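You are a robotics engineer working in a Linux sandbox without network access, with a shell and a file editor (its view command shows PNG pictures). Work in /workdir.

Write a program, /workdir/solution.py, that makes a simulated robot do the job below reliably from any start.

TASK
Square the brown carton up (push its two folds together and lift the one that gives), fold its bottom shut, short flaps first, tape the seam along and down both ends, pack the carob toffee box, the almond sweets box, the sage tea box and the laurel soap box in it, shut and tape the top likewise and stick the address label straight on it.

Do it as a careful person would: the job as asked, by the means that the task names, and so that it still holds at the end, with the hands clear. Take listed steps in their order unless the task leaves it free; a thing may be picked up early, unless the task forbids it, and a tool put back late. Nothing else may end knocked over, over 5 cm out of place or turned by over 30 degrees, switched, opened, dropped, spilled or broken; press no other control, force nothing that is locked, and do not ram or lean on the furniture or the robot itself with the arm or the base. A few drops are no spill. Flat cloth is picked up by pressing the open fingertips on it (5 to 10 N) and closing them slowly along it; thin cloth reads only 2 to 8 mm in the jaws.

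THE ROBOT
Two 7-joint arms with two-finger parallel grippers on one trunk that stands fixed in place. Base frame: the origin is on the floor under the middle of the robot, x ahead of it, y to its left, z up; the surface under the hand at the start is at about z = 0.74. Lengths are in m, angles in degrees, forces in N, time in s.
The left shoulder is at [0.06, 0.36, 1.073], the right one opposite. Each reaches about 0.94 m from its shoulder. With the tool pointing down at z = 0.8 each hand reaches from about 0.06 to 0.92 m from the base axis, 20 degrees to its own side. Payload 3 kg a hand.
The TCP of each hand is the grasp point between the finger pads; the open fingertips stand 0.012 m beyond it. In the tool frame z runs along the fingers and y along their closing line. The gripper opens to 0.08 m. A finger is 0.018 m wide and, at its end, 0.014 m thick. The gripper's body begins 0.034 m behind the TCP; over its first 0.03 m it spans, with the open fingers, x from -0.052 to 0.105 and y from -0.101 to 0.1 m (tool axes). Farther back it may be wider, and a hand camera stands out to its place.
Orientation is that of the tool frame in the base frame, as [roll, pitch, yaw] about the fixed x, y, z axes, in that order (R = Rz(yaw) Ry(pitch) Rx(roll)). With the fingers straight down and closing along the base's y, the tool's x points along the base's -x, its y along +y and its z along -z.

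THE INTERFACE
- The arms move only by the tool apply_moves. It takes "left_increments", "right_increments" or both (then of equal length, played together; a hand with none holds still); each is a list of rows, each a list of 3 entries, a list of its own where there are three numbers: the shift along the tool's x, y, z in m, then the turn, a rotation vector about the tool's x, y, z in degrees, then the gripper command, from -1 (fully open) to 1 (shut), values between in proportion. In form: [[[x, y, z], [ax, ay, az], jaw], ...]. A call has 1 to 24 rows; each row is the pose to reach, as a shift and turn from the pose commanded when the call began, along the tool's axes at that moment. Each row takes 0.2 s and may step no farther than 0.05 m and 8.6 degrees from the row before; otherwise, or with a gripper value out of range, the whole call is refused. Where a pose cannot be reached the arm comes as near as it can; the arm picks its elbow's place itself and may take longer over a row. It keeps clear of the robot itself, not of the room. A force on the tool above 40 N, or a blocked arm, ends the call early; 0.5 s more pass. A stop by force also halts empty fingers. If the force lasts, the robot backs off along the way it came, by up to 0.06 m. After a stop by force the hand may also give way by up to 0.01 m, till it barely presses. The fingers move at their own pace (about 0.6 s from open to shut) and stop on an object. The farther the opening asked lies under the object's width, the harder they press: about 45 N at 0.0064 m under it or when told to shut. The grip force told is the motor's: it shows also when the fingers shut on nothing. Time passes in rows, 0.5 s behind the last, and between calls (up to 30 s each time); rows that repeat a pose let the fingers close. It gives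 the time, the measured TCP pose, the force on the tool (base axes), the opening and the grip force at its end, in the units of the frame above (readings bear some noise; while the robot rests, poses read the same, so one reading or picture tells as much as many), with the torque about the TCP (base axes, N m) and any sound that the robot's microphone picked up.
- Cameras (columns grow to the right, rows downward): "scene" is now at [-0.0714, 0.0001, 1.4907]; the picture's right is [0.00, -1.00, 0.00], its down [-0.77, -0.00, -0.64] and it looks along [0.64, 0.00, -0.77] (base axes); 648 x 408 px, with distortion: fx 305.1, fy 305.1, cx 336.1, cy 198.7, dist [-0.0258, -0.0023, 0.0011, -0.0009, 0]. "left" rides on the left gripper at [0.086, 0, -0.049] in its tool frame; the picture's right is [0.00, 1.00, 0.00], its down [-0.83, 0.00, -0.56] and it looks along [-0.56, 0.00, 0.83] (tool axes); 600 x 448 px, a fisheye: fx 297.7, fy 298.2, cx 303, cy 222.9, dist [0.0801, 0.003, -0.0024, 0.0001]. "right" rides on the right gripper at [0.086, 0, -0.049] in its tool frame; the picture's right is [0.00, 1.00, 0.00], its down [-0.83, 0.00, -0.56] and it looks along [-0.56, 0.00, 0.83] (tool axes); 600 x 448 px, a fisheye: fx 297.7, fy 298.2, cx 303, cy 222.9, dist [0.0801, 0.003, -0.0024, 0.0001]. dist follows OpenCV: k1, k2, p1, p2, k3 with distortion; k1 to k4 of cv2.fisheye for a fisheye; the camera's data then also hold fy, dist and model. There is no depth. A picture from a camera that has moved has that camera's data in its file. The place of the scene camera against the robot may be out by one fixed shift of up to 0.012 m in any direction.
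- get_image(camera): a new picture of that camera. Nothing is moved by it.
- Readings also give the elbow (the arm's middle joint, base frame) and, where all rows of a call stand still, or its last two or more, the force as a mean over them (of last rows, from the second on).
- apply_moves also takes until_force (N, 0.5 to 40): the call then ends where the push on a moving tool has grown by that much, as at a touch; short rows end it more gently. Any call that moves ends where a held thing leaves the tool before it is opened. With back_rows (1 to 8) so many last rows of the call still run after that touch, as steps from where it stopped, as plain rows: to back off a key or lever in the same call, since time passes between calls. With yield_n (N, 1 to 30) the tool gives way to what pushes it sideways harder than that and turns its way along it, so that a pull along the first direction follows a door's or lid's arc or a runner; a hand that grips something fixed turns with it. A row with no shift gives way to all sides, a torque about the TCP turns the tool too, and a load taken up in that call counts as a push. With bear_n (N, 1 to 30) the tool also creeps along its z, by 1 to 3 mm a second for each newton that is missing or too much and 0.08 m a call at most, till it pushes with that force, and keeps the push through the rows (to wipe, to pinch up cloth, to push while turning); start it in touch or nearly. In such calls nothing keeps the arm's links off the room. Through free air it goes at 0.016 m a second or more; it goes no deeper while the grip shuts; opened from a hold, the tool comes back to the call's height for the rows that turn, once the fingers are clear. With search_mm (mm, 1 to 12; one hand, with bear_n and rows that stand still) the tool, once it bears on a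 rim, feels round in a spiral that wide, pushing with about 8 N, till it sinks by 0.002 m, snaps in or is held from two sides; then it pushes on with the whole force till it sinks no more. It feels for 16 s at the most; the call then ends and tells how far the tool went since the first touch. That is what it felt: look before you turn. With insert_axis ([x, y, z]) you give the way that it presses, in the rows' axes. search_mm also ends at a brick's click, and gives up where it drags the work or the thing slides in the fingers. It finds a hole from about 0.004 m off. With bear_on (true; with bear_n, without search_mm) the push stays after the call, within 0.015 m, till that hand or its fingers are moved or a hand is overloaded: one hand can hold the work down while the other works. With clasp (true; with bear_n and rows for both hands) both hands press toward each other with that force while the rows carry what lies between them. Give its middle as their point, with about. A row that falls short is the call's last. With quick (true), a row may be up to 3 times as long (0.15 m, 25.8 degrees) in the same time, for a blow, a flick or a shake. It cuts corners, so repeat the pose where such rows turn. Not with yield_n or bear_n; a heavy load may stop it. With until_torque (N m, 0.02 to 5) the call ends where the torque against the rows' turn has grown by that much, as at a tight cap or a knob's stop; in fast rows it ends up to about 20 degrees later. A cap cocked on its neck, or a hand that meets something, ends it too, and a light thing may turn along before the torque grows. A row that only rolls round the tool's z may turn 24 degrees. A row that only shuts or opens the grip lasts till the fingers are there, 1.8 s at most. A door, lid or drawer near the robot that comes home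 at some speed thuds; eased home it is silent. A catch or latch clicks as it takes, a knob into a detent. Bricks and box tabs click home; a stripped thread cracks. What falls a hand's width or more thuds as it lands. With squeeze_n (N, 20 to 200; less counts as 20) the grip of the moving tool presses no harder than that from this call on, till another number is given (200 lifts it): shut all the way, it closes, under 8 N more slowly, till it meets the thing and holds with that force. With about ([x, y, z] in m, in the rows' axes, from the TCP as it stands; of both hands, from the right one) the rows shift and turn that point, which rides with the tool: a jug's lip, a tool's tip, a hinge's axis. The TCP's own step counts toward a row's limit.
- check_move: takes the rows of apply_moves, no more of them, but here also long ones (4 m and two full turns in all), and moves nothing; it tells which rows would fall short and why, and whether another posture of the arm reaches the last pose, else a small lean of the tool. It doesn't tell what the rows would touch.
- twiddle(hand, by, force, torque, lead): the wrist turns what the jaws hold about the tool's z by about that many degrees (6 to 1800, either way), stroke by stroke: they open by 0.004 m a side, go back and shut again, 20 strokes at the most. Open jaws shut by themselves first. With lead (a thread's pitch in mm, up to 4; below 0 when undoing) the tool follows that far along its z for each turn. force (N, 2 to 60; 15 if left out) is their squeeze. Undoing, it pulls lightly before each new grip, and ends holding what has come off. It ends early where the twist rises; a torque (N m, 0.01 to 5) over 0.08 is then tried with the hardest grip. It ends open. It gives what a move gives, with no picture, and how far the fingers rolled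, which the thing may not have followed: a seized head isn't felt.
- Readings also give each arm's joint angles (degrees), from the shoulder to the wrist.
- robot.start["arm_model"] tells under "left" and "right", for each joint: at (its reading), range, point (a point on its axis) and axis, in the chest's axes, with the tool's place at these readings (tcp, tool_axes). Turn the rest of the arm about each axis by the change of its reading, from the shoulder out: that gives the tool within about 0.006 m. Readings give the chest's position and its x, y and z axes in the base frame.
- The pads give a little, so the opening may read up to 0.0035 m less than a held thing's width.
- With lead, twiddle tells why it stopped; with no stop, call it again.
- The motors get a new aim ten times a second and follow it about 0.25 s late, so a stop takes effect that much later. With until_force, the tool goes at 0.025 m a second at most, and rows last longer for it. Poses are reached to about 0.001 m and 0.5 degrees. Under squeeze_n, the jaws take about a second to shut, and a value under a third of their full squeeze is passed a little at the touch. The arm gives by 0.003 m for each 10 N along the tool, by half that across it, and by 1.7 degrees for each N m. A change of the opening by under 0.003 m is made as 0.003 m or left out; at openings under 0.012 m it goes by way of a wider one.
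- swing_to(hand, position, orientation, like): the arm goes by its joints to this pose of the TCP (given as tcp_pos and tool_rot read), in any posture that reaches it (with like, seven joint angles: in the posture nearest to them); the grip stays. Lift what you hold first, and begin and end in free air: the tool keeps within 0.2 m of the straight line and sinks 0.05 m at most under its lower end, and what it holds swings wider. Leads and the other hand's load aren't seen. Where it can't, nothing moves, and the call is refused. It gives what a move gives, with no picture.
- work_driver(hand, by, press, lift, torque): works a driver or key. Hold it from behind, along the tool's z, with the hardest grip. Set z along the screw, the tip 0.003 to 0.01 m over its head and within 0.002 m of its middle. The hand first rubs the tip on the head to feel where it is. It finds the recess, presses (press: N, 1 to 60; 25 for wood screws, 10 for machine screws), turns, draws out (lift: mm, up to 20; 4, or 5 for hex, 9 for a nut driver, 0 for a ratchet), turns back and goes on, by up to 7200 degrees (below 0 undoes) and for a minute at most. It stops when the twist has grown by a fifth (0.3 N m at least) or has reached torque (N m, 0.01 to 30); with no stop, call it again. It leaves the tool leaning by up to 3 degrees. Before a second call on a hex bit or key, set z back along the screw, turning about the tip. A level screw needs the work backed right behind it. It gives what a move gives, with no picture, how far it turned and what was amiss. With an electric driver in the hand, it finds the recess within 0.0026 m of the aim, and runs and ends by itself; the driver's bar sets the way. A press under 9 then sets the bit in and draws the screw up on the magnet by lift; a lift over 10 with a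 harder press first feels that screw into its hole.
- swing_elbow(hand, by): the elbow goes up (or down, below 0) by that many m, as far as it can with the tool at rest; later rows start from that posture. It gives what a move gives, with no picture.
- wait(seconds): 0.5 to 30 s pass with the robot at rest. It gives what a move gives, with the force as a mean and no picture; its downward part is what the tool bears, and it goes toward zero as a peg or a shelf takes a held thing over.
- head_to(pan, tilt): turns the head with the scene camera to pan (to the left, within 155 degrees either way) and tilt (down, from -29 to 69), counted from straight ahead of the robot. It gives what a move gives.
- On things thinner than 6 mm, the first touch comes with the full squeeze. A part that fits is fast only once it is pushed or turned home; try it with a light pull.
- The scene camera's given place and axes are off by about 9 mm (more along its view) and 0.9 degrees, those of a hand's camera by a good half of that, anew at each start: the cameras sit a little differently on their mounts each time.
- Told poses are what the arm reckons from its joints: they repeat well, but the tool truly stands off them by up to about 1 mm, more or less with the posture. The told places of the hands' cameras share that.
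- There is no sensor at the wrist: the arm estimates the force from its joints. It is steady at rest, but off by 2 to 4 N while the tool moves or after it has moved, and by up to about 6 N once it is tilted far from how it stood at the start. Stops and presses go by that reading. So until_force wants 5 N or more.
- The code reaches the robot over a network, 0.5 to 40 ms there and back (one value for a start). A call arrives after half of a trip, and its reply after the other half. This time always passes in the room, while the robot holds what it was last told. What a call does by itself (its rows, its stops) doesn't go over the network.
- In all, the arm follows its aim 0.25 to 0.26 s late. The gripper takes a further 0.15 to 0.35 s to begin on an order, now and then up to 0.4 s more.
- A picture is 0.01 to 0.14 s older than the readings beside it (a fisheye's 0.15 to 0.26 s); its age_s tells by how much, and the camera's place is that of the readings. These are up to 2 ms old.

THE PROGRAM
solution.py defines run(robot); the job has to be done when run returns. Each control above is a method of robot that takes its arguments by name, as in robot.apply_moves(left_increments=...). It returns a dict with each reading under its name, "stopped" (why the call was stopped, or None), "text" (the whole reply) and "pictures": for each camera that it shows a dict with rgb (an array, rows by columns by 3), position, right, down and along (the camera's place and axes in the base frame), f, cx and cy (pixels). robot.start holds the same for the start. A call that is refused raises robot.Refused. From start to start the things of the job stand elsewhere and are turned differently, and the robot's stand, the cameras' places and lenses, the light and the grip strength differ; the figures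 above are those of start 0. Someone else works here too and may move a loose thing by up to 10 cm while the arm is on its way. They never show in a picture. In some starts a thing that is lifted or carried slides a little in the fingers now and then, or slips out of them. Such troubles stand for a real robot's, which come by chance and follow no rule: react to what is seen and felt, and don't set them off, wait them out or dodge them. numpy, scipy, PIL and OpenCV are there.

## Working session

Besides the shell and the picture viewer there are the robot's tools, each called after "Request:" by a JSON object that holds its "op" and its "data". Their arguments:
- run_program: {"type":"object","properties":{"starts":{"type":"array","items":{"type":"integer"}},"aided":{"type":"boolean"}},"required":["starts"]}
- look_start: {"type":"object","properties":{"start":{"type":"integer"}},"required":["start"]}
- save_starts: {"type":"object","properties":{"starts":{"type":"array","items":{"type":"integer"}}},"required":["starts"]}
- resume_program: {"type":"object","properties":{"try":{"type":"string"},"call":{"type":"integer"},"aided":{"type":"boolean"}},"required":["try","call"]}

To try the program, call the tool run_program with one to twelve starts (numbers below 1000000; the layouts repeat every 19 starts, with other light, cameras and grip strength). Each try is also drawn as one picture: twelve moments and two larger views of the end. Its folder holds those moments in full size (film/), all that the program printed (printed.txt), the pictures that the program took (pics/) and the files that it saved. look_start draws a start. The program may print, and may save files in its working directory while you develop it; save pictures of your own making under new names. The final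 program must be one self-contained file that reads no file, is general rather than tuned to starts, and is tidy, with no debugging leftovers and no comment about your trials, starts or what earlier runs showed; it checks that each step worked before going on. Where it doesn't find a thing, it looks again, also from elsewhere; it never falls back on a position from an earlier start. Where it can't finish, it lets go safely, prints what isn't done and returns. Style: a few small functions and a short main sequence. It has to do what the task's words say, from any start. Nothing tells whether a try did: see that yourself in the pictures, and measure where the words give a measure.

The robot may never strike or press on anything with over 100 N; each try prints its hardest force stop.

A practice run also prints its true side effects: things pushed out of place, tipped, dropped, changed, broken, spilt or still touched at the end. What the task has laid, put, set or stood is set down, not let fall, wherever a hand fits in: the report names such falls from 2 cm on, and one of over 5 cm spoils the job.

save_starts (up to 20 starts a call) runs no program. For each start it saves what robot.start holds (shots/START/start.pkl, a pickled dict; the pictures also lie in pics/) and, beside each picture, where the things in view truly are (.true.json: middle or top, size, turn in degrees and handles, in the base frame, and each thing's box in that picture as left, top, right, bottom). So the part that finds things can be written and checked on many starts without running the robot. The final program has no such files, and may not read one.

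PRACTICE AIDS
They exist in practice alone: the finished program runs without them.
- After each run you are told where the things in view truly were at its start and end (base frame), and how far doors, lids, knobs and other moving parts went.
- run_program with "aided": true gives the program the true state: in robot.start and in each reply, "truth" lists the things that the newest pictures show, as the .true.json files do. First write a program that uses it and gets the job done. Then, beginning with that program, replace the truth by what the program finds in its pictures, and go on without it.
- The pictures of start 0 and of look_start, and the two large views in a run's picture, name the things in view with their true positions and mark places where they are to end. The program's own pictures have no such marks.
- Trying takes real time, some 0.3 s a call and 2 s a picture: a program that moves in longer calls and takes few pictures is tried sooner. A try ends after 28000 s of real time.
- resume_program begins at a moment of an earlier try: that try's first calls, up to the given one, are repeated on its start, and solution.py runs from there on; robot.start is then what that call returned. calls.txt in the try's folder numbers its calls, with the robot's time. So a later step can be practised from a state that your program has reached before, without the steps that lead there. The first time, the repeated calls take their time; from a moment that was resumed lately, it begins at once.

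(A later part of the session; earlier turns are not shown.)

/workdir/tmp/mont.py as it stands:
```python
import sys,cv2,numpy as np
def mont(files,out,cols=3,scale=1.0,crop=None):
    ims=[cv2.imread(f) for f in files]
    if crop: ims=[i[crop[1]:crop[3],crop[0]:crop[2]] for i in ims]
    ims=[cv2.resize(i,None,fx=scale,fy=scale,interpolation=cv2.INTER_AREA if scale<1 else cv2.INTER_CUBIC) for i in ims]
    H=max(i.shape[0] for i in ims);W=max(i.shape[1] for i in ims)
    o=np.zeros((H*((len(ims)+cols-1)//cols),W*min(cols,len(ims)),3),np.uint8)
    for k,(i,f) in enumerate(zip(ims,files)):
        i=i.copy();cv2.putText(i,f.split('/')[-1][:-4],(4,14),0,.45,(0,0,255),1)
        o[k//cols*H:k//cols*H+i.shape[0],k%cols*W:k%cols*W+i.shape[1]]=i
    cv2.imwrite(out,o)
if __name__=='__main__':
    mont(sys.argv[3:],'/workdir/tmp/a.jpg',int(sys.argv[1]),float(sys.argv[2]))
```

View /workdir/tmp/b.jpg

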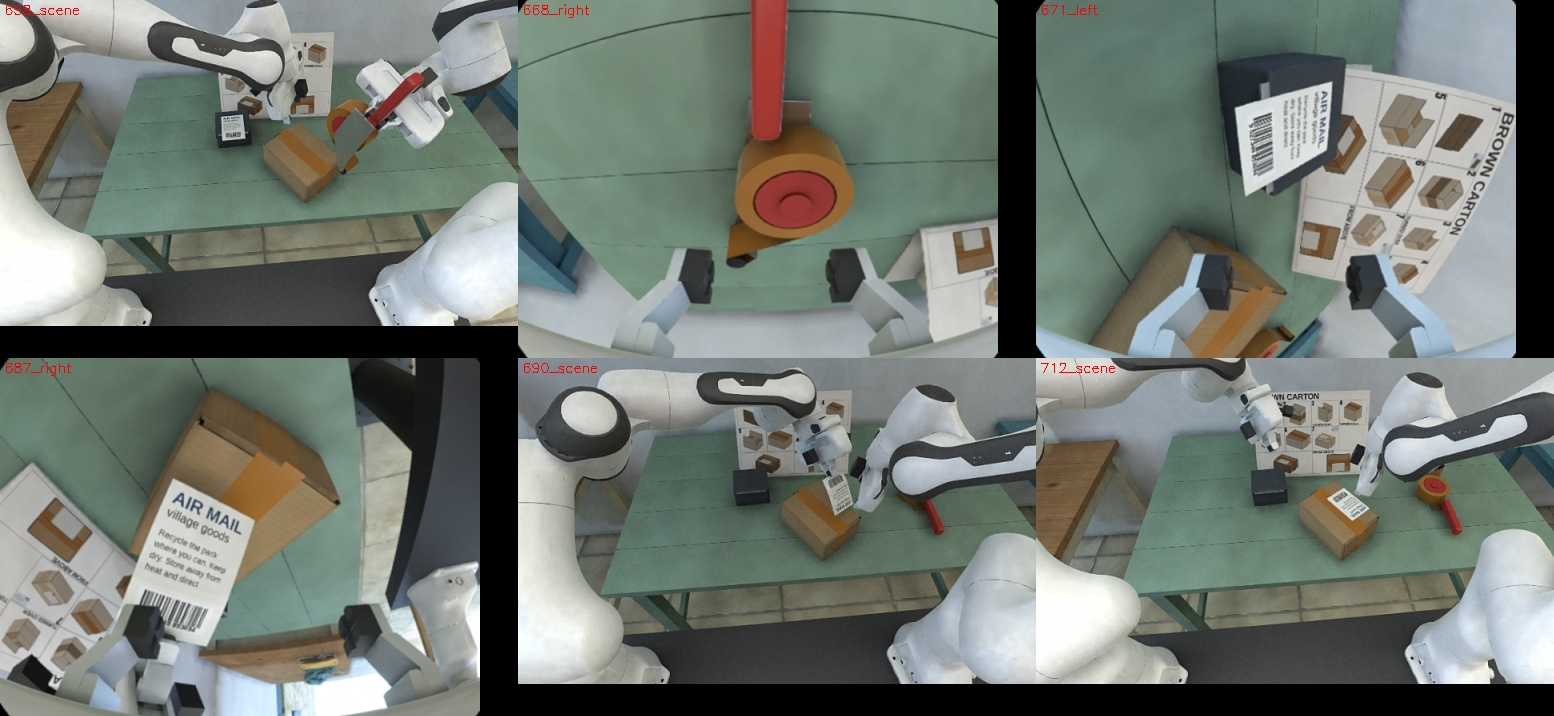

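View /workdir/tmp/c.jpg

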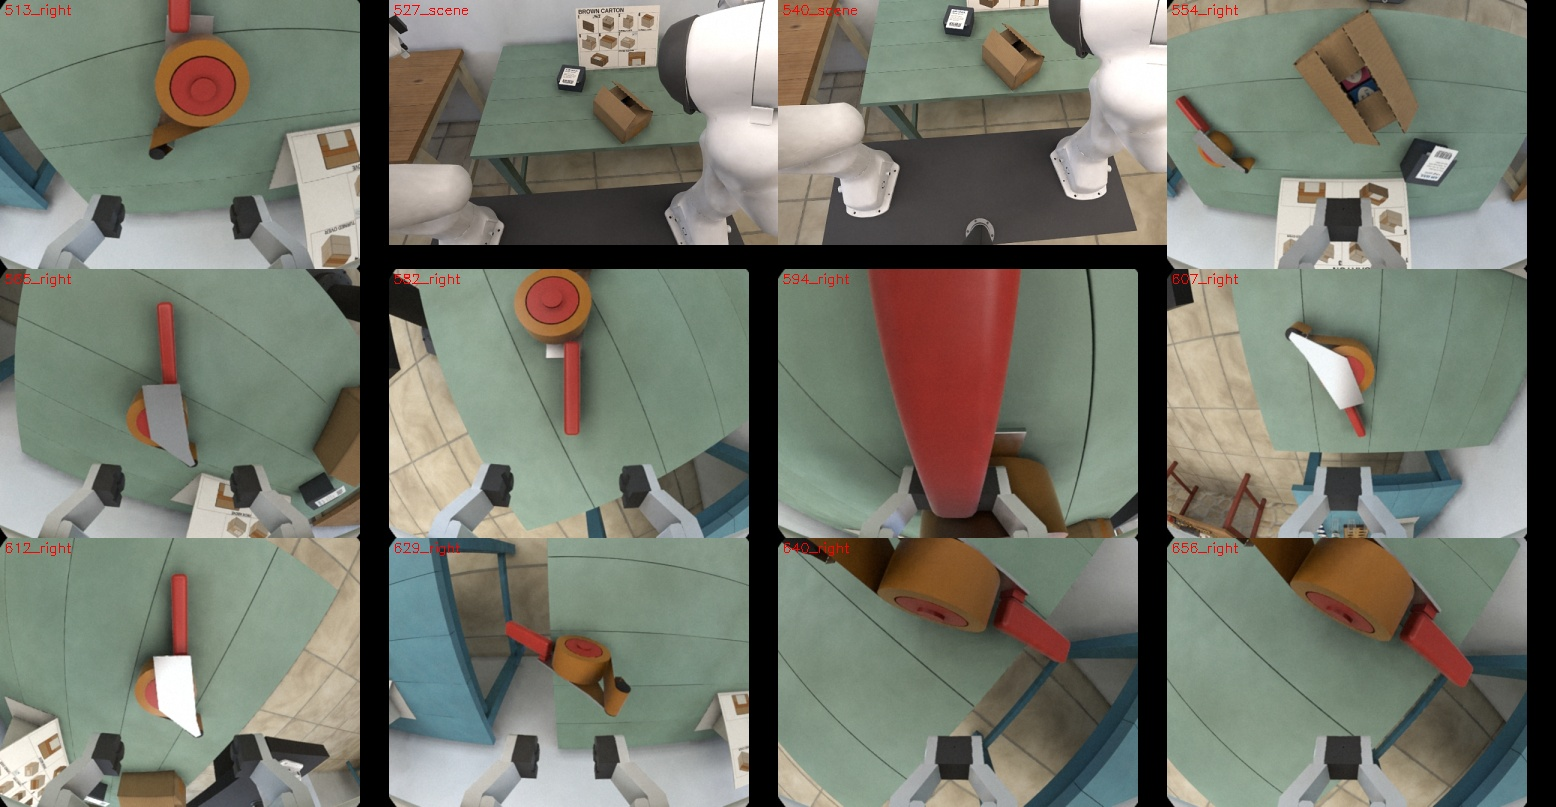

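```bash
cd /workdir && for s in 160 158; do ls runs/132_start$s/pics | grep png | sed 's/.png//; s/_left/l/; s/_right/r/; s/_scene/s/' | tr '\n' ' '; echo; echo; done; awk '{print substr($4,1,1)}' runs/132_start160/calls.txt | tr -d '\n'; echo;  awk '{print substr($4,1,1)}' runs/132_start158/calls.txt | tr -d '\n'; echo; cat src/layout.py
```

```text
000l 000r 000s 002l 003r 006s 010s 011s 014l 018l 021l 025l 029l 036r 039r 043r 046r 050r 059s 070l 089l 096l 100l 118l 124l 132l 138l 155l 162l 163r 164s 172l 173r 174s 180l 181r 182s 198l 199r 200s 210l 211r 212s 216l 217r 218s 228l 229r 230s 236l 237r 238s 248l 249r 250s 254l 255r 256s 264l 265r 266s 272l 273r 274s 278l 279r 280s 284l 285r 286s 291l 292r 293s 299l 300r 301s 307l 308r 309s 313l 314r 315s 323l 324r 325s 328r 334r 337r 344r 345l 346s 402l 403s 404s 414r 418l 419r 420s 429l 430r 431s 439l 440r 441s 451l 452r 453s 457l 458r 459s 463l 464r 465s 472l 481l 482r 483s 492l 501l 502r 503s 513l 522l 523r 524s 533l 542l 543r 544s 556l 557r 558s 564l 565r 566s 572l 573r 574s 582l 583r 584s 588r 594r 597r 603r 604l 605s 656l 657s 658s 668r 671l 687r 688l 689r 690s 710l 711r 712s 713r 

000l 000r 000s 002l 003r 006s 011s 012s 015l 019l 022l 026l 030l 037r 040r 044r 047r 051r 059s 071l 090l 097l 115l 121l 122r 123s 132l 133r 134s 138l 139r 140s 150l 151r 152s 156l 157r 158s 168l 169r 170s 174l 175r 176s 188l 189r 190s 194l 195r 196s 204l 205r 206s 212l 213r 214s 218l 219r 220s 224l 225r 226s 231l 232r 233s 237l 238r 239s 245l 246r 247s 251l 252r 253s 262l 263r 264s 268r 274r 278r 288r 289l 290s 349l 350s 351s 361r 368l 369r 370s 379l 380r 381s 385l 386r 387s 397l 398r 399s 405l 406r 407s 411l 412r 413s 418r 428l 429r 430s 439r 449l 450r 451s 461r 472l 473r 474s 483r 492l 493r 494s 508l 509r 510s 516l 517r 518s 522l 523r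 524s 532l 533r 534s 537r 543r 546r 552r 553l 554s 608l 609s 610s 620r 623l 637r 638l 639r 640s 660l 661r 662s 663r 

wgghwgaawggawgawgawgawgawgaawawgawgawgawgawgaawaawgawwaaawgaaaaaaawaaaaawgaaawgawgaaaaaaawaaaaawgaaawgaaaaawgaaawgaaaaaaawaaaaawgasaawgggaaaaaawgggasaawgggaaaaaaawaaaawgggaaaaaaawgggaawgggaaaaaaawgggasaawgggaaaaaaaawgggaawgggaaaaaawgggasaawgggaawgggaawgggaaawgggasaawgggaaaawgggaawgggaaaaaawgggawgaaaaagaagaaaawgggaaaaaaaaaaaaaaaaaaaaaaaaaaaaaaaaaaaaaaaaaaaaaaaaaaaawgggaawaaaaawgaawgggaaaaaaawgggasaasawgggaaaaaaaawgggaawgggaawgggaaasawgaaaaaaawgggaaaaawawgaaaaaaawgggaaaaawaawgaaaaaaawgggaaaaawawgaaaaaaawgggaaaaawasaawgggaaaawgggaaaawgggaaaaaawgggaawgaaaaagaagaaaawgggaaaaaaaaaaaaaaaaaaaaaaaaaaaaaaaaaaaaaaaaaaaaaaaawgggaawaaaaawgawgaaaaaaaaasaawggggaaaaaaaaaaaaaaaaaawggggaawaa
wgghwgaawggawgawgawgawgawgaawawgawgawgawgawgaawaawgawwwaaawgaaaaaaawaaaaawgaaawgaaaaaaawaaaaawgaaawgggaaaaaawgggaawgggaaaaaaawgggaawgggaaaaaaawgggaawgggaaaaaaaaawgggaawgggaaaaaawgggasaawgggaawgggaawgggaaawgggaawgggaaaawgggaawgggaaaaaawgggaawgaaaaagaagasssaawgggaaaaaaaaaaaaaaaaaaaaaaaaaaaaaaaaaaaaaaaaaaaaaaaaaaaaaawgggaawaaaaawgasaawgggaaaaaaawgggaawgggaaaaaaaawgggasaawgggaawgggaaawgaaaaaaawgggaaaaawawgaaaaaaawgggaaaaawaawgaaaaaaaawgggaaaaawawgaaaaaaawgggaaaaawasaasawgggaaaawgggaawgggaaaaaawgggawgaaaaagaagaaaawgggaaaaaaaaaaaaaaaaaaaaaaaaaaaaaaaaaaaaaaaaaaaaaaaaaaawgggaawaaaaawgawgaaaaaassaawggggaaaaaaaaaaaaaaaaaawggggaawaa


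def blocks_of(name, T):
    """Blocks (pose and half sizes) that wrap a thing."""
    if name in BOXES:
        parts = [([0, 0, -BOXES[name][2] / 2], np.array(BOXES[name]) / 2)]
    elif name == "label":
        parts = [([0.026, 0, -0.0375], [0.06, 0.06, 0.0375]), ([0, 0, 0], [0.057, 0.038, 0.001])]
    elif name == "tape gun":
        parts = [([0.037, 0.009, 0], [0.05, 0.05, 0.029]), ([0.115, -0.035, 0], [0.04, 0.027, 0.029]), ([-0.08, -0.017, 0], [0.06, 0.012, 0.018])]
    else:
        return [(T @ pose([0.068, 0, 0.133], turn(Y, 27)), np.array([0.003, 0.21, 0.15]))]
    return [(T @ pose(middle), np.array(half)) for middle, half in parts]


def block_around(F, solids):
    corners = placed(np.linalg.inv(F), solids.reshape(-1, 3))
    return F @ pose((corners.max(0) + corners.min(0)) / 2), np.ptp(corners, axis=0) / 2


def thinned(balls):
    return balls[np.unique(np.round(balls / 0.015), axis=0, return_index=True)[1]]


def swept(steps, load=HAND_BALLS):
    """Balls that wrap the hands and wrists all along a course; the load is the right hand's."""
    balls = []
    for hand in HANDS:
        path = [step[hand] for step in steps if hand in step]
        poses = np.array([T for A, B in zip(path[:1] + path, path) for T in leg(A, B, 1 + int(gap(A, B)[0] / 0.02))]).reshape(-1, 4, 4)
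        balls.append(carried(np.vstack([WRIST_BALLS, load if hand == "right" else HAND_BALLS]), poses[:, :3, 3], poses[:, :3, :3]).reshape(-1, 4))
    return thinned(np.vstack(balls))


def crust(shapes):
    """Small balls all over the panels of some shapes of the carton."""
    solids = np.concatenate(shapes)
    shares = np.stack(np.meshgrid(np.linspace(0, 1, 9), [0.5], np.linspace(0, 1, 4)), -1).reshape(-1, 3)
    points = (solids[:, :1] + shares @ (solids[:, [4, 2, 1]] - solids[:, :1])).reshape(-1, 3)
    return thinned(np.column_stack([points, np.full(len(points), 0.004)]))


def standing_up(F, square=80):
    middle = F @ pose(0.075 * np.cos(np.radians(square)) * X)
    return [both(rolling_over, at_level(middle, 0.81), at_level(F, ON_FLAPS + 0.002), 0.104, lean) for lean in (20, 10, 35)]


def turning_over(C, W, quarter):
    """Courses for the first or second quarter of turning the carton over, which take it from one frame to another."""
    hold, lever, edge = [([0.05, 0, ON_FLAPS - 0.005], [0.152, 0, 0.117], 0.087), ([0.032, 0, ON_END + 0.04], [0.081, 0, 0.144], 0.104)][quarter]
    return [both(tipping, at_level(C, 0) @ pose(hold), W @ pose(edge * X), lever, lean) for lean in (45, 35, 55)]


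def opening_courses(F, W):
    return [opening(F), overbending(F, 24), standing_up(F)[0], both(carrying, at_level(F, BOTTOM_RIM), at_level(W, BOTTOM_RIM))]


def closing_courses(W):
    rims = [at_level(W, z) for z in (BOTTOM_RIM, TOP_RIM)]
    return ([turning_over(W, W, 0)[0], turning_over(W @ pose(-0.035 * X), W, 1)[0]]
            + [steps for C in rims for steps in (both(splaying, C), both(short_folding, C, 0.014), long_folding(C))] + [both(creasing, rims[0])])


def taping_courses(W, lean):
    return [sum(taping(at_level(W, z), lean).values(), []) for z in (BOTTOM_RIM, TOP_RIM)]


def opening_zone():
    """The room that hands and carton take up while it is squared up and stood on end, about its lowest wall."""
    F = level(0, 0, TABLE, 0)
    shapes = [lying(0, 0, 0, a) for a in range(2, 135, 12)] + [panels(pose(0.88 * Z, turn(X, a)), 90) for a in range(0, 91, 15)]
    return np.vstack([crust(shapes + [panels(pose(ON_FLAPS * Z), 90)]), swept(sum(opening_courses(F, F)[:3], []))])


def closing_zone():
    """The room that hands and carton take up while it is shut, turned over and packed, about its middle."""
    W = level(0, 0, TABLE, 0)
    shapes = [panels(pose(z * Z), 90, (a, 0, a, 0), lower) for z, lower in ((ON_FLAPS, 0), (ON_BOTTOM, 90)) for a in (-100, -50)]
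    shapes += [panels(pose([s, 0, z], turn(Y, a)), 90, (90,) * 4) for s, z, a in ((0.02, 0.9, -45), (-0.035, ON_END, -90), (-0.02, 0.87, -135))]
    return np.vstack([crust(shapes), *map(swept, closing_courses(W))])


def taping_zone(lean):
    return np.vstack([swept(steps, ARMED_BALLS) for steps in taping_courses(level(0, 0, TABLE, 0), lean)])


def flat_zone(route):
    """The room that the flat carton takes up along a route."""
    poses = route[:1] + [F for A, B in zip(route, route[1:]) for F in leg(A, B, 6)]
    rim = np.array([[x, y, 0.008, 0.004] for x in np.linspace(-0.1, 0.25, 15) for y in np.linspace(-0.12, 0.12, 11) if abs(y) > 0.11 or abs(x - 0.075) > 0.17])
    return np.array([moved(rim, F) for F in poses])


def room_for(zone, F, blocks):
    """The least distance between some blocks and a zone that is given about a frame on the table."""
    back = np.linalg.inv(at_level(F, 0))
    return float(clearance(zone, [(back @ place, half) for place, half in blocks]))


def footing(table, F, length, width):
    """How far the corners of a rectangle about a frame are inside the table's edge."""
    return min(inside(table, p) for p in placed(F, (CORNERS[::2] - 0.5) * [length, width, 0]))


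def first_workable(options, worth, works, what=None):
    """The best of some options that passes a costly test; there has to be one if its purpose is named."""
    ranked = sorted(((worth(option), k) for k, option in enumerate(options)), reverse=True)
    for value, k in ranked[:40]:
        if works(options[k]):
            return options[k]
    check(not what, f"there is no room to {what}")


def reachable(arms, courses, load=HAND_BALLS):
    """Whether the arms could follow all of some courses once the boxes are out of the way."""
    before, arms.links["right"].load = arms.links["right"].load, load
    able = all(arms.plan(steps, ("carton", *BOXES), 0.1)[0] > 0 for steps in courses)
    arms.links["right"].load = before
    return able


def label_grips(arms, C, spare):
    """The grips with which the left hand can bring the label to the carton and still have some reach to spare."""
    farther = spare * unit((C[:3, 3] - arms.links["left"].points[1]) * (X + Y))
    return [grip for grip in LABEL_GRIPS if any(reachable(arms, [sticking(shifted(F, farther), grip), sticking(F, grip)]) for F in label_spots(C))]


def fixtures(arms):
    return blocks_without(arms, "carton", *BOXES)


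def blocks_without(arms, *names):
    return [block for name, blocks in arms.blocks.items() if name not in names for block in blocks]


def choose_bench(arms, table, places, wanted):
    """Where on the table the carton is shut, packed and labelled, and how much of the wanted lean the tape gun can have there."""
    zone, fixed = closing_zone(), fixtures(arms)
    zones = {lean: taping_zone(lean) for lean in np.linspace(wanted, 56, 1 + int(np.ceil((wanted - 56) / 8)))}
    visits = [swept(peeling(places["label"], LABEL_GRIPS[0])), swept(taking_gun(places["tape gun"]))]

    def worth(option):
        W, lean, room = option
        x, y = W[:2, 3]
        awkward = 0.1 * abs(x - 0.46) + 0.3 * max(0, 0.4 - x) + 0.03 * abs(y + 0.17) + 0.3 * max(0, abs(y + 0.17) - 0.08)
        return min(room, room_for(zones[lean], W, fixed + [arms.links["right"].column])) - awkward - 4e-4 * abs(bearing(W[:, 0]) + 145 + 280 * (x - 0.46)) + 0.002 * lean

    def room_at(W):
        carton = [(hovering(W, 0.06), np.array([LONG, WIDE, 0.06]))]
        return min(0.03, room_for(zone, W, fixed), footing(table, W, 0.2, 0.15) + 0.01, *(clearance(balls, carton) for balls in visits))

    def works(option):
        W, lean, _ = option
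        return reachable(arms, closing_courses(W)) and reachable(arms, taping_courses(W, lean), ARMED_BALLS) and label_grips(arms, W, 0.02)

    def works_well(option):
        W, lean, _ = option
        return reachable(arms, taping_courses(shifted(W, -0.01 * X) @ level(0, 0, 0, 3), lean), ARMED_BALLS) and works(option)

    benches = [level(x, y, TABLE, 211 - 280 * (x - 0.46) + askew)
               for x in np.arange(0.32, 0.53, 0.02) for y in np.arange(-0.3, 0, 0.02) for askew in (-6, 0, 6, 12)]
    options = [(W, lean, room) for W, room in zip(benches, map(room_at, benches)) for lean in zones]
    return (first_workable(options, worth, works_well) or first_workable(options, worth, works, "shut the carton"))[:2]


def choose_opening(arms, table, flat, bench):
    """Where the carton is squared up: where it lies, if that will do."""
    zone, fixed = opening_zone(), fixtures(arms)

    def worth(F):
        x, y = F[:2, 3]
        cramped = 0.1 * max(0, 0.46 - x) + 0.3 * max(0, 0.41 - x) + 0.2 * max(0, y + 0.1) + 3e-4 * abs(bearing(F[:, 0]) + 85)
        room = min(0.018, room_for(zone, F, fixed), footing(table, F, 0.2, 0.15) + 0.01)
        return room - cramped - 0.02 * gap(F, bench)[0] - 0.02 * gap(F, flat)[0] + 0.004 * (F is flat)

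    options = [flat] + [level(x, y, TABLE, yaw) for x in np.arange(0.32, 0.57, 0.02) for y in np.arange(-0.34, 0, 0.015) for yaw in (-78, -85, -92)]
    return first_workable(options, worth, lambda F: reachable(arms, opening_courses(F, bench)), "square the carton up")


def drags(F, G):
    return [both(dragging, F, G, askew) for askew in (0, 25, -25)]


def choose_route(arms, table, flat, goal):
    """The poses through which the flat carton is dragged to a goal."""
    fixed = fixtures(arms)

    def through(*stops):
        return [flat] + [F for A, B in zip(stops, stops[1:]) for F in leg(A, B, 1 + int(gap(A, B)[1] / 65))]

    def worth(route):
        room = np.minimum(clearance(flat_zone(route), fixed), 0.02)
        borne = min(0.1, *(inside(table, placed(F, 0.075 * X)) for F in route[1:]))
        return room[2:].min() + room.mean() + borne - sum(0.004 + 0.03 * gap(A, B)[0] for A, B in zip(route, route[1:]))

    def works(route):
        return all(any(reachable(arms, [steps]) for steps in drags(F, G)) for F, G in zip(route, route[1:]))

    aside = [(x, y, 0) for x in np.arange(-0.12, 0.13, 0.03) for y in np.arange(-0.12, 0.13, 0.03)]
    vias = [shifted(blend(flat, goal, share), shift) for share in (0, 0.33, 0.67, 1) for shift in aside]
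    return first_workable([through(flat, goal)] + [through(flat, via, goal) for via in vias], worth, works, "drag the carton")


def low_down(balls):
    return balls[balls[:, 2] - balls[:, 3] < TABLE + 0.06]


def needed_room(route, bench):
    """Balls over the part of the table that has to be free of boxes."""
    slide = [panels(at_level(F, ON_FLAPS), 90) for F in leg(route[-1], bench, 5)]
    strokes = [swept(steps) for F, G in zip(route, route[1:]) for steps in drags(F, G)]
    return low_down(np.vstack([moved(opening_zone(), at_level(route[-1], 0)), moved(closing_zone(), at_level(bench, 0)),
                               crust(slide), *strokes, *flat_zone(route)[1:]]))


def ease(arms, hand, B):
    """By how much a place is neither too near a hand's shoulder nor too far from it."""
    return 0.205 - abs(np.hypot(*(B[:2, 3] - arms.links[hand].points[1, :2])) - 0.575)


def handy(arms, B):
    return [hand for hand in HANDS if ease(arms, hand, B) > 0]


def leeway(name, B, needed, bench):
    """How far a box stands from the room that is needed, and a hand that takes it from the open carton."""
    carton = block_around(bench, panels(at_level(bench, ON_BOTTOM), 90, (-50, 0, -50, 0), 90))
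    return min(clearance(needed, blocks_of(name, B)), grip_room([carton], B))


def choose_parking(arms, table, name, hands, needed, bench):
    """A free place out of the way to which one of some hands can take a box; if there is none, one that both hands reach."""
    others, fingers = blocks_without(arms, name), np.array([[0, 0, 0, 0.08], [0, 0.08, 0.07, 0.05], [0, -0.08, 0.07, 0.05]])
    spots = [level(x, y, TABLE + BOXES[name][2], 0) for x in np.arange(0.2, 0.8, 0.02) for y in np.arange(-0.1, 0.6, 0.02)]
    spots = [B for B in spots if inside(table, B[:2, 3]) > 0.06 and clearance(moved(fingers, B), others) > 0.01]
    spots.sort(key=lambda B: gap(B, shifted(bench, 0.4 * Y))[0] - min(0.11, inside(table, B[:2, 3])))
    aside, shared = [B for B in spots if leeway(name, B, needed, bench) > 0.03], [B for B in spots if len(handy(arms, B)) > 1]
    for some, hand in product((aside, shared), hands):
        for B in [B for B in some if ease(arms, hand, B) > 0.01][:20]:
            if arms.plan(lowering(hand, box_grips(B)[1], CARRY), [name])[0] > 0:
                return B
    raise Failed(f"there is no room for the {name}")


def grip_room(others, B):
    """How much room the hand has to take a box from above."""
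    return max(float(clearance(swept(grasping("left", G, 0.078)), others)) for G in box_grips(B))


def freedom(arms, name, B):
    """Above 0 if a box at a place could be taken."""
    return min(grip_room(blocks_without(arms, name), B) - 0.008, 0.3 * max(ease(arms, hand, B) for hand in HANDS))


def nudges(arms, name, B, push):
    """The courses of a push, for the hands whose wrists it suits."""
    courses = {hand: nudging(hand, B, BOXES[name], *push) for hand in HANDS}
    return [steps for hand, steps in courses.items() if ease(arms, hand, steps[0][hand] @ pose(-0.1 * Z)) > 0]


def choose_nudge(arms, table, name, B):
    """The push, if there is one, that frees a box that stands too near something or out of easy reach."""
    others = blocks_without(arms, name)
    body = crust([[(CORNERS[:, [0, 2, 1]] - [0.5, 0.5, 1]) * BOXES[name]]]) * [1, 1, 1, 0]

    @cache
    def gain(side, distance):
        end = B @ pose(distance * turn(Z, 90 * side)[:, 0])
        passing = min(clearance(moved(body, F), others) for F in leg(B, end, 4))
        return min(0.012, freedom(arms, name, end)) + 2 * min(0.004, passing) + min(0.07, inside(table, end[:2, 3])) - 0.05 * distance

    def worth(push):
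        room = clearance(swept(nudging("right", B, BOXES[name], *push), SHUT_BALLS), others)
        return gain(*push[:2]) + 3 * min(0.008, room) + 0.1 * min(0.03, room) - 1e-4 * abs(push[3]) - 1e-3 * (push[2] % 180 > 0)

    pushes = product(range(4), (0.03, 0.055, 0.08, 0.11), range(0, 360, 30), (0, 30, -20))
    pushes = [push for push in pushes if gain(*push[:2]) > gain(0, 0) and nudges(arms, name, B, push)]
    return first_workable(pushes, worth, lambda push: any(arms.plan(steps, ("carton", *BOXES))[0] > 0 for steps in nudges(arms, name, B, push)))


def choose_aside(arms, table, C, B, wanted):
    """Where the open carton leaves the hand room to take a box that has fallen next to it."""
    (place, half), others = arms.blocks["carton"][0], blocks_without(arms, "carton")
    body = crust([panels(pose(ON_BOTTOM * Z), 90, lower=90)])

    def worth(W):
        passing = min(room_for(body, F, others) for F in leg(C, W, 3))
        room = grip_room([(W @ np.linalg.inv(C) @ place, half)], B)
        return min(wanted, room) + 2 * min(0.005, passing) + min(0, footing(table, W, 0.2, 0.15)) - 0.05 * gap(C, W)[0]

    options = [shifted(C, r * turn(Z, a)[:, 0]) for r in (0.04, 0.07, 0.1, 0.13) for a in range(0, 360, 20)]
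    return first_workable(options, worth, lambda W: reachable(arms, [both(carrying, at_level(C, TOP_RIM), at_level(W, TOP_RIM))]), "move the carton aside")


def choose_bed(arms, table, G):
    """The way, if there is one, to lay the upturned tape gun the right way up where it can be taken again."""
    others = blocks_without(arms, "tape gun")
    body = np.vstack([moved(GUN_BALLS, on_nose(np.eye(4), rise)) for rise in range(0, 121, 20)])

    def worth(goal):
        hanging = np.array([[*T[:2, 3], 0.85, 0.05] for T in leg(G @ pose(-0.12 * X), goal @ pose(0.1 * X), 6)])
        room = min(0.08, clearance(moved(body, goal), others)) + min(0.08, clearance(hanging, others))
        borne = min(0.1, *(inside(table, point) for point in placed(goal, GUN_BALLS[:, :3])))
        return room + borne + 0.05 * ease(arms, "right", goal) - 0.02 * gap(goal, G)[0] - 2e-4 * abs(bearing(goal[:, 0]) - 65)

    goals = [level(x, y, GUN_HEIGHT, yaw) for x in np.arange(0.35, 0.76, 0.05) for y in np.arange(-0.8, -0.34, 0.05)
             for yaw in (-150, -120, 40, 65, 90, 120, 180)]
    goal = first_workable(goals, worth, lambda goal: all(arms.plan(steps, ["tape gun"], 0.2)[0] > 0 for steps in (righting(G, goal), taking_gun(goal))))
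    return None if goal is None else partial(righting, goal=goal)


def choose_slide(arms, table, G):
    """The way, if there is one, to slide the fallen tape gun to where there is more room; one on its edge is laid down there."""
    others = blocks_without(arms, "tape gun")

    def worth(option):
        goal = option[0]
        passing = min(clearance(moved(GUN_BALLS, F), others) for F in leg(G, goal, 6))
        borne = min(0.1, *(inside(table, point) for point in placed(goal, GUN_BALLS[:, :3])))
        room = min(0.12, clearance(moved(GUN_BALLS, goal), others))
        return 3 * min(0.01, passing) + room + borne + 0.1 * ease(arms, "right", goal @ pose(-0.1 * X)) - 3e-4 * abs(bearing(goal[:, 0]) - 60)

    def works(option):
        return arms.plan(option[1](G, option[0]), ["tape gun"])[0] > 0

    upside = pose([0, 0, 0], turn(X, 180 * (G[2, 2] < -0.5)))
    goals = [level(x, y, GUN_HEIGHT, yaw) @ upside for x in (0.45, 0.55, 0.65) for y in (-0.75, -0.65, -0.55) for yaw in range(0, 211, 35)]
    slides = [partial(sliding, grip=grip) for grip in SLIDING_GRIPS]
    strokes = [slide for slide in slides if works((G, slide))][:2] if abs(G[2, 2]) > 0.5 else [laying_down]
    option = first_workable(list(product(goals, strokes)), worth, works)
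    return option and partial(option[1], goal=option[0])


def choose_push(arms, table, G):
    """The way, if there is one, to push the fallen tape gun into easier reach or clear of other things."""
    others = blocks_without(arms, "tape gun")

    @cache
    def gain(heading, distance=0.08):
        goal = shifted(G, distance * turn(Z, heading)[:, 0])
        return ease(arms, "right", goal) + min(0.1, clearance(moved(GUN_BALLS, goal), others)) + 2 * min(0.12, inside(table, placed(goal, 0.037 * X)))

    def room(push):
        return clearance(swept(pushing(G, push)[:3], SHUT_BALLS), others + blocks_of("tape gun", G)[1:])

    pushes = [push for push in product(range(0, 360, 20), range(0, 360, 90), (30, 0, -20)) if gain(push[0]) > gain(0, 0) + 0.02 and room(push) > 0.005]
    push = first_workable(pushes, lambda push: gain(push[0]) + 5e-4 * push[2], lambda push: arms.plan(pushing(G, push), ["tape gun"])[0] > 0)
    return push and partial(pushing, push=push)


def choose_remedy(arms, table, G):
    """The next stroke, as a function of its pose, that helps toward taking a fallen tape gun, if there is one."""
    handy_distance = 0.34 < np.hypot(*(G[:2, 3] - arms.links["right"].points[1, :2])) < 0.72
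    if not handy_distance and (push := choose_push(arms, table, G)):
        return push
    if G[2, 2] > 0.5 and arms.plan(taking_gun(G), ["tape gun"], -0.15)[0] > 0:
        return None
    return (G[2, 2] < -0.5 and choose_bed(arms, table, G)) or choose_slide(arms, table, G) or choose_push(arms, table, G)
```

```bash
cd /workdir/runs/132_start160/pics; python3 /workdir/tmp/mont.py 4 0.62 164_scene.png 174_scene.png 173_right.png 182_scene.png 180_left.png 181_right.png 200_scene.png 199_right.png 198_left.png 212_scene.png 218_scene.png 230_scene.png; cd /workdir; sed -n '140,185p' runs/132_start160/calls.txt | tr '\n' ';'; grep -l "passed its limit" runs/1[0-3]*/printed.txt | xargs grep -H "passed its limit" | cut -c1-170
```

```text
140 227.1 s apply_moves;141 229.3 s apply_moves;142 230.4 s apply_moves;143 231.7 s apply_moves;144 232.7 s wait;145 232.7 s get_image;146 232.8 s get_image;147 232.8 s get_image;148 235.9 s apply_moves;149 240.1 s swing_to;150 242.0 s apply_moves;151 243.3 s apply_moves;152 244.3 s wait;153 244.3 s get_image;154 244.4 s get_image;155 244.4 s get_image;156 245.5 s apply_moves;157 246.8 s apply_moves;158 248.5 s apply_moves;159 253.8 s apply_moves;160 255.4 s apply_moves;161 258.4 s apply_moves;162 261.3 s apply_moves;163 262.3 s wait;164 267.8 s apply_moves;165 270.1 s apply_moves;166 276.5 s apply_moves;167 278.4 s apply_moves;168 279.4 s wait;169 279.4 s get_image;170 279.5 s get_image;171 279.5 s get_image;172 280.9 s apply_moves;173 282.2 s apply_moves;174 283.9 s apply_moves;175 289.2 s apply_moves;176 294.5 s apply_moves;177 298.1 s apply_moves;178 299.6 s apply_moves;179 300.6 s wait;180 300.6 s get_image;181 300.6 s get_image;182 300.7 s get_image;183 306.6 s apply_moves;184 309.5 s apply_moves;185 310.5 s wait;runs/114_start109/printed.txt:a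 move was stopped (stopped in row 6 (right hand): the force on the tool passed its limit at 44 N (the readings are from after the stop); th
runs/132_start160/printed.txt:a move was stopped (stopped in row 6 (right hand): the force on the tool passed its limit at 47 N (the readings are from after the stop); th
```

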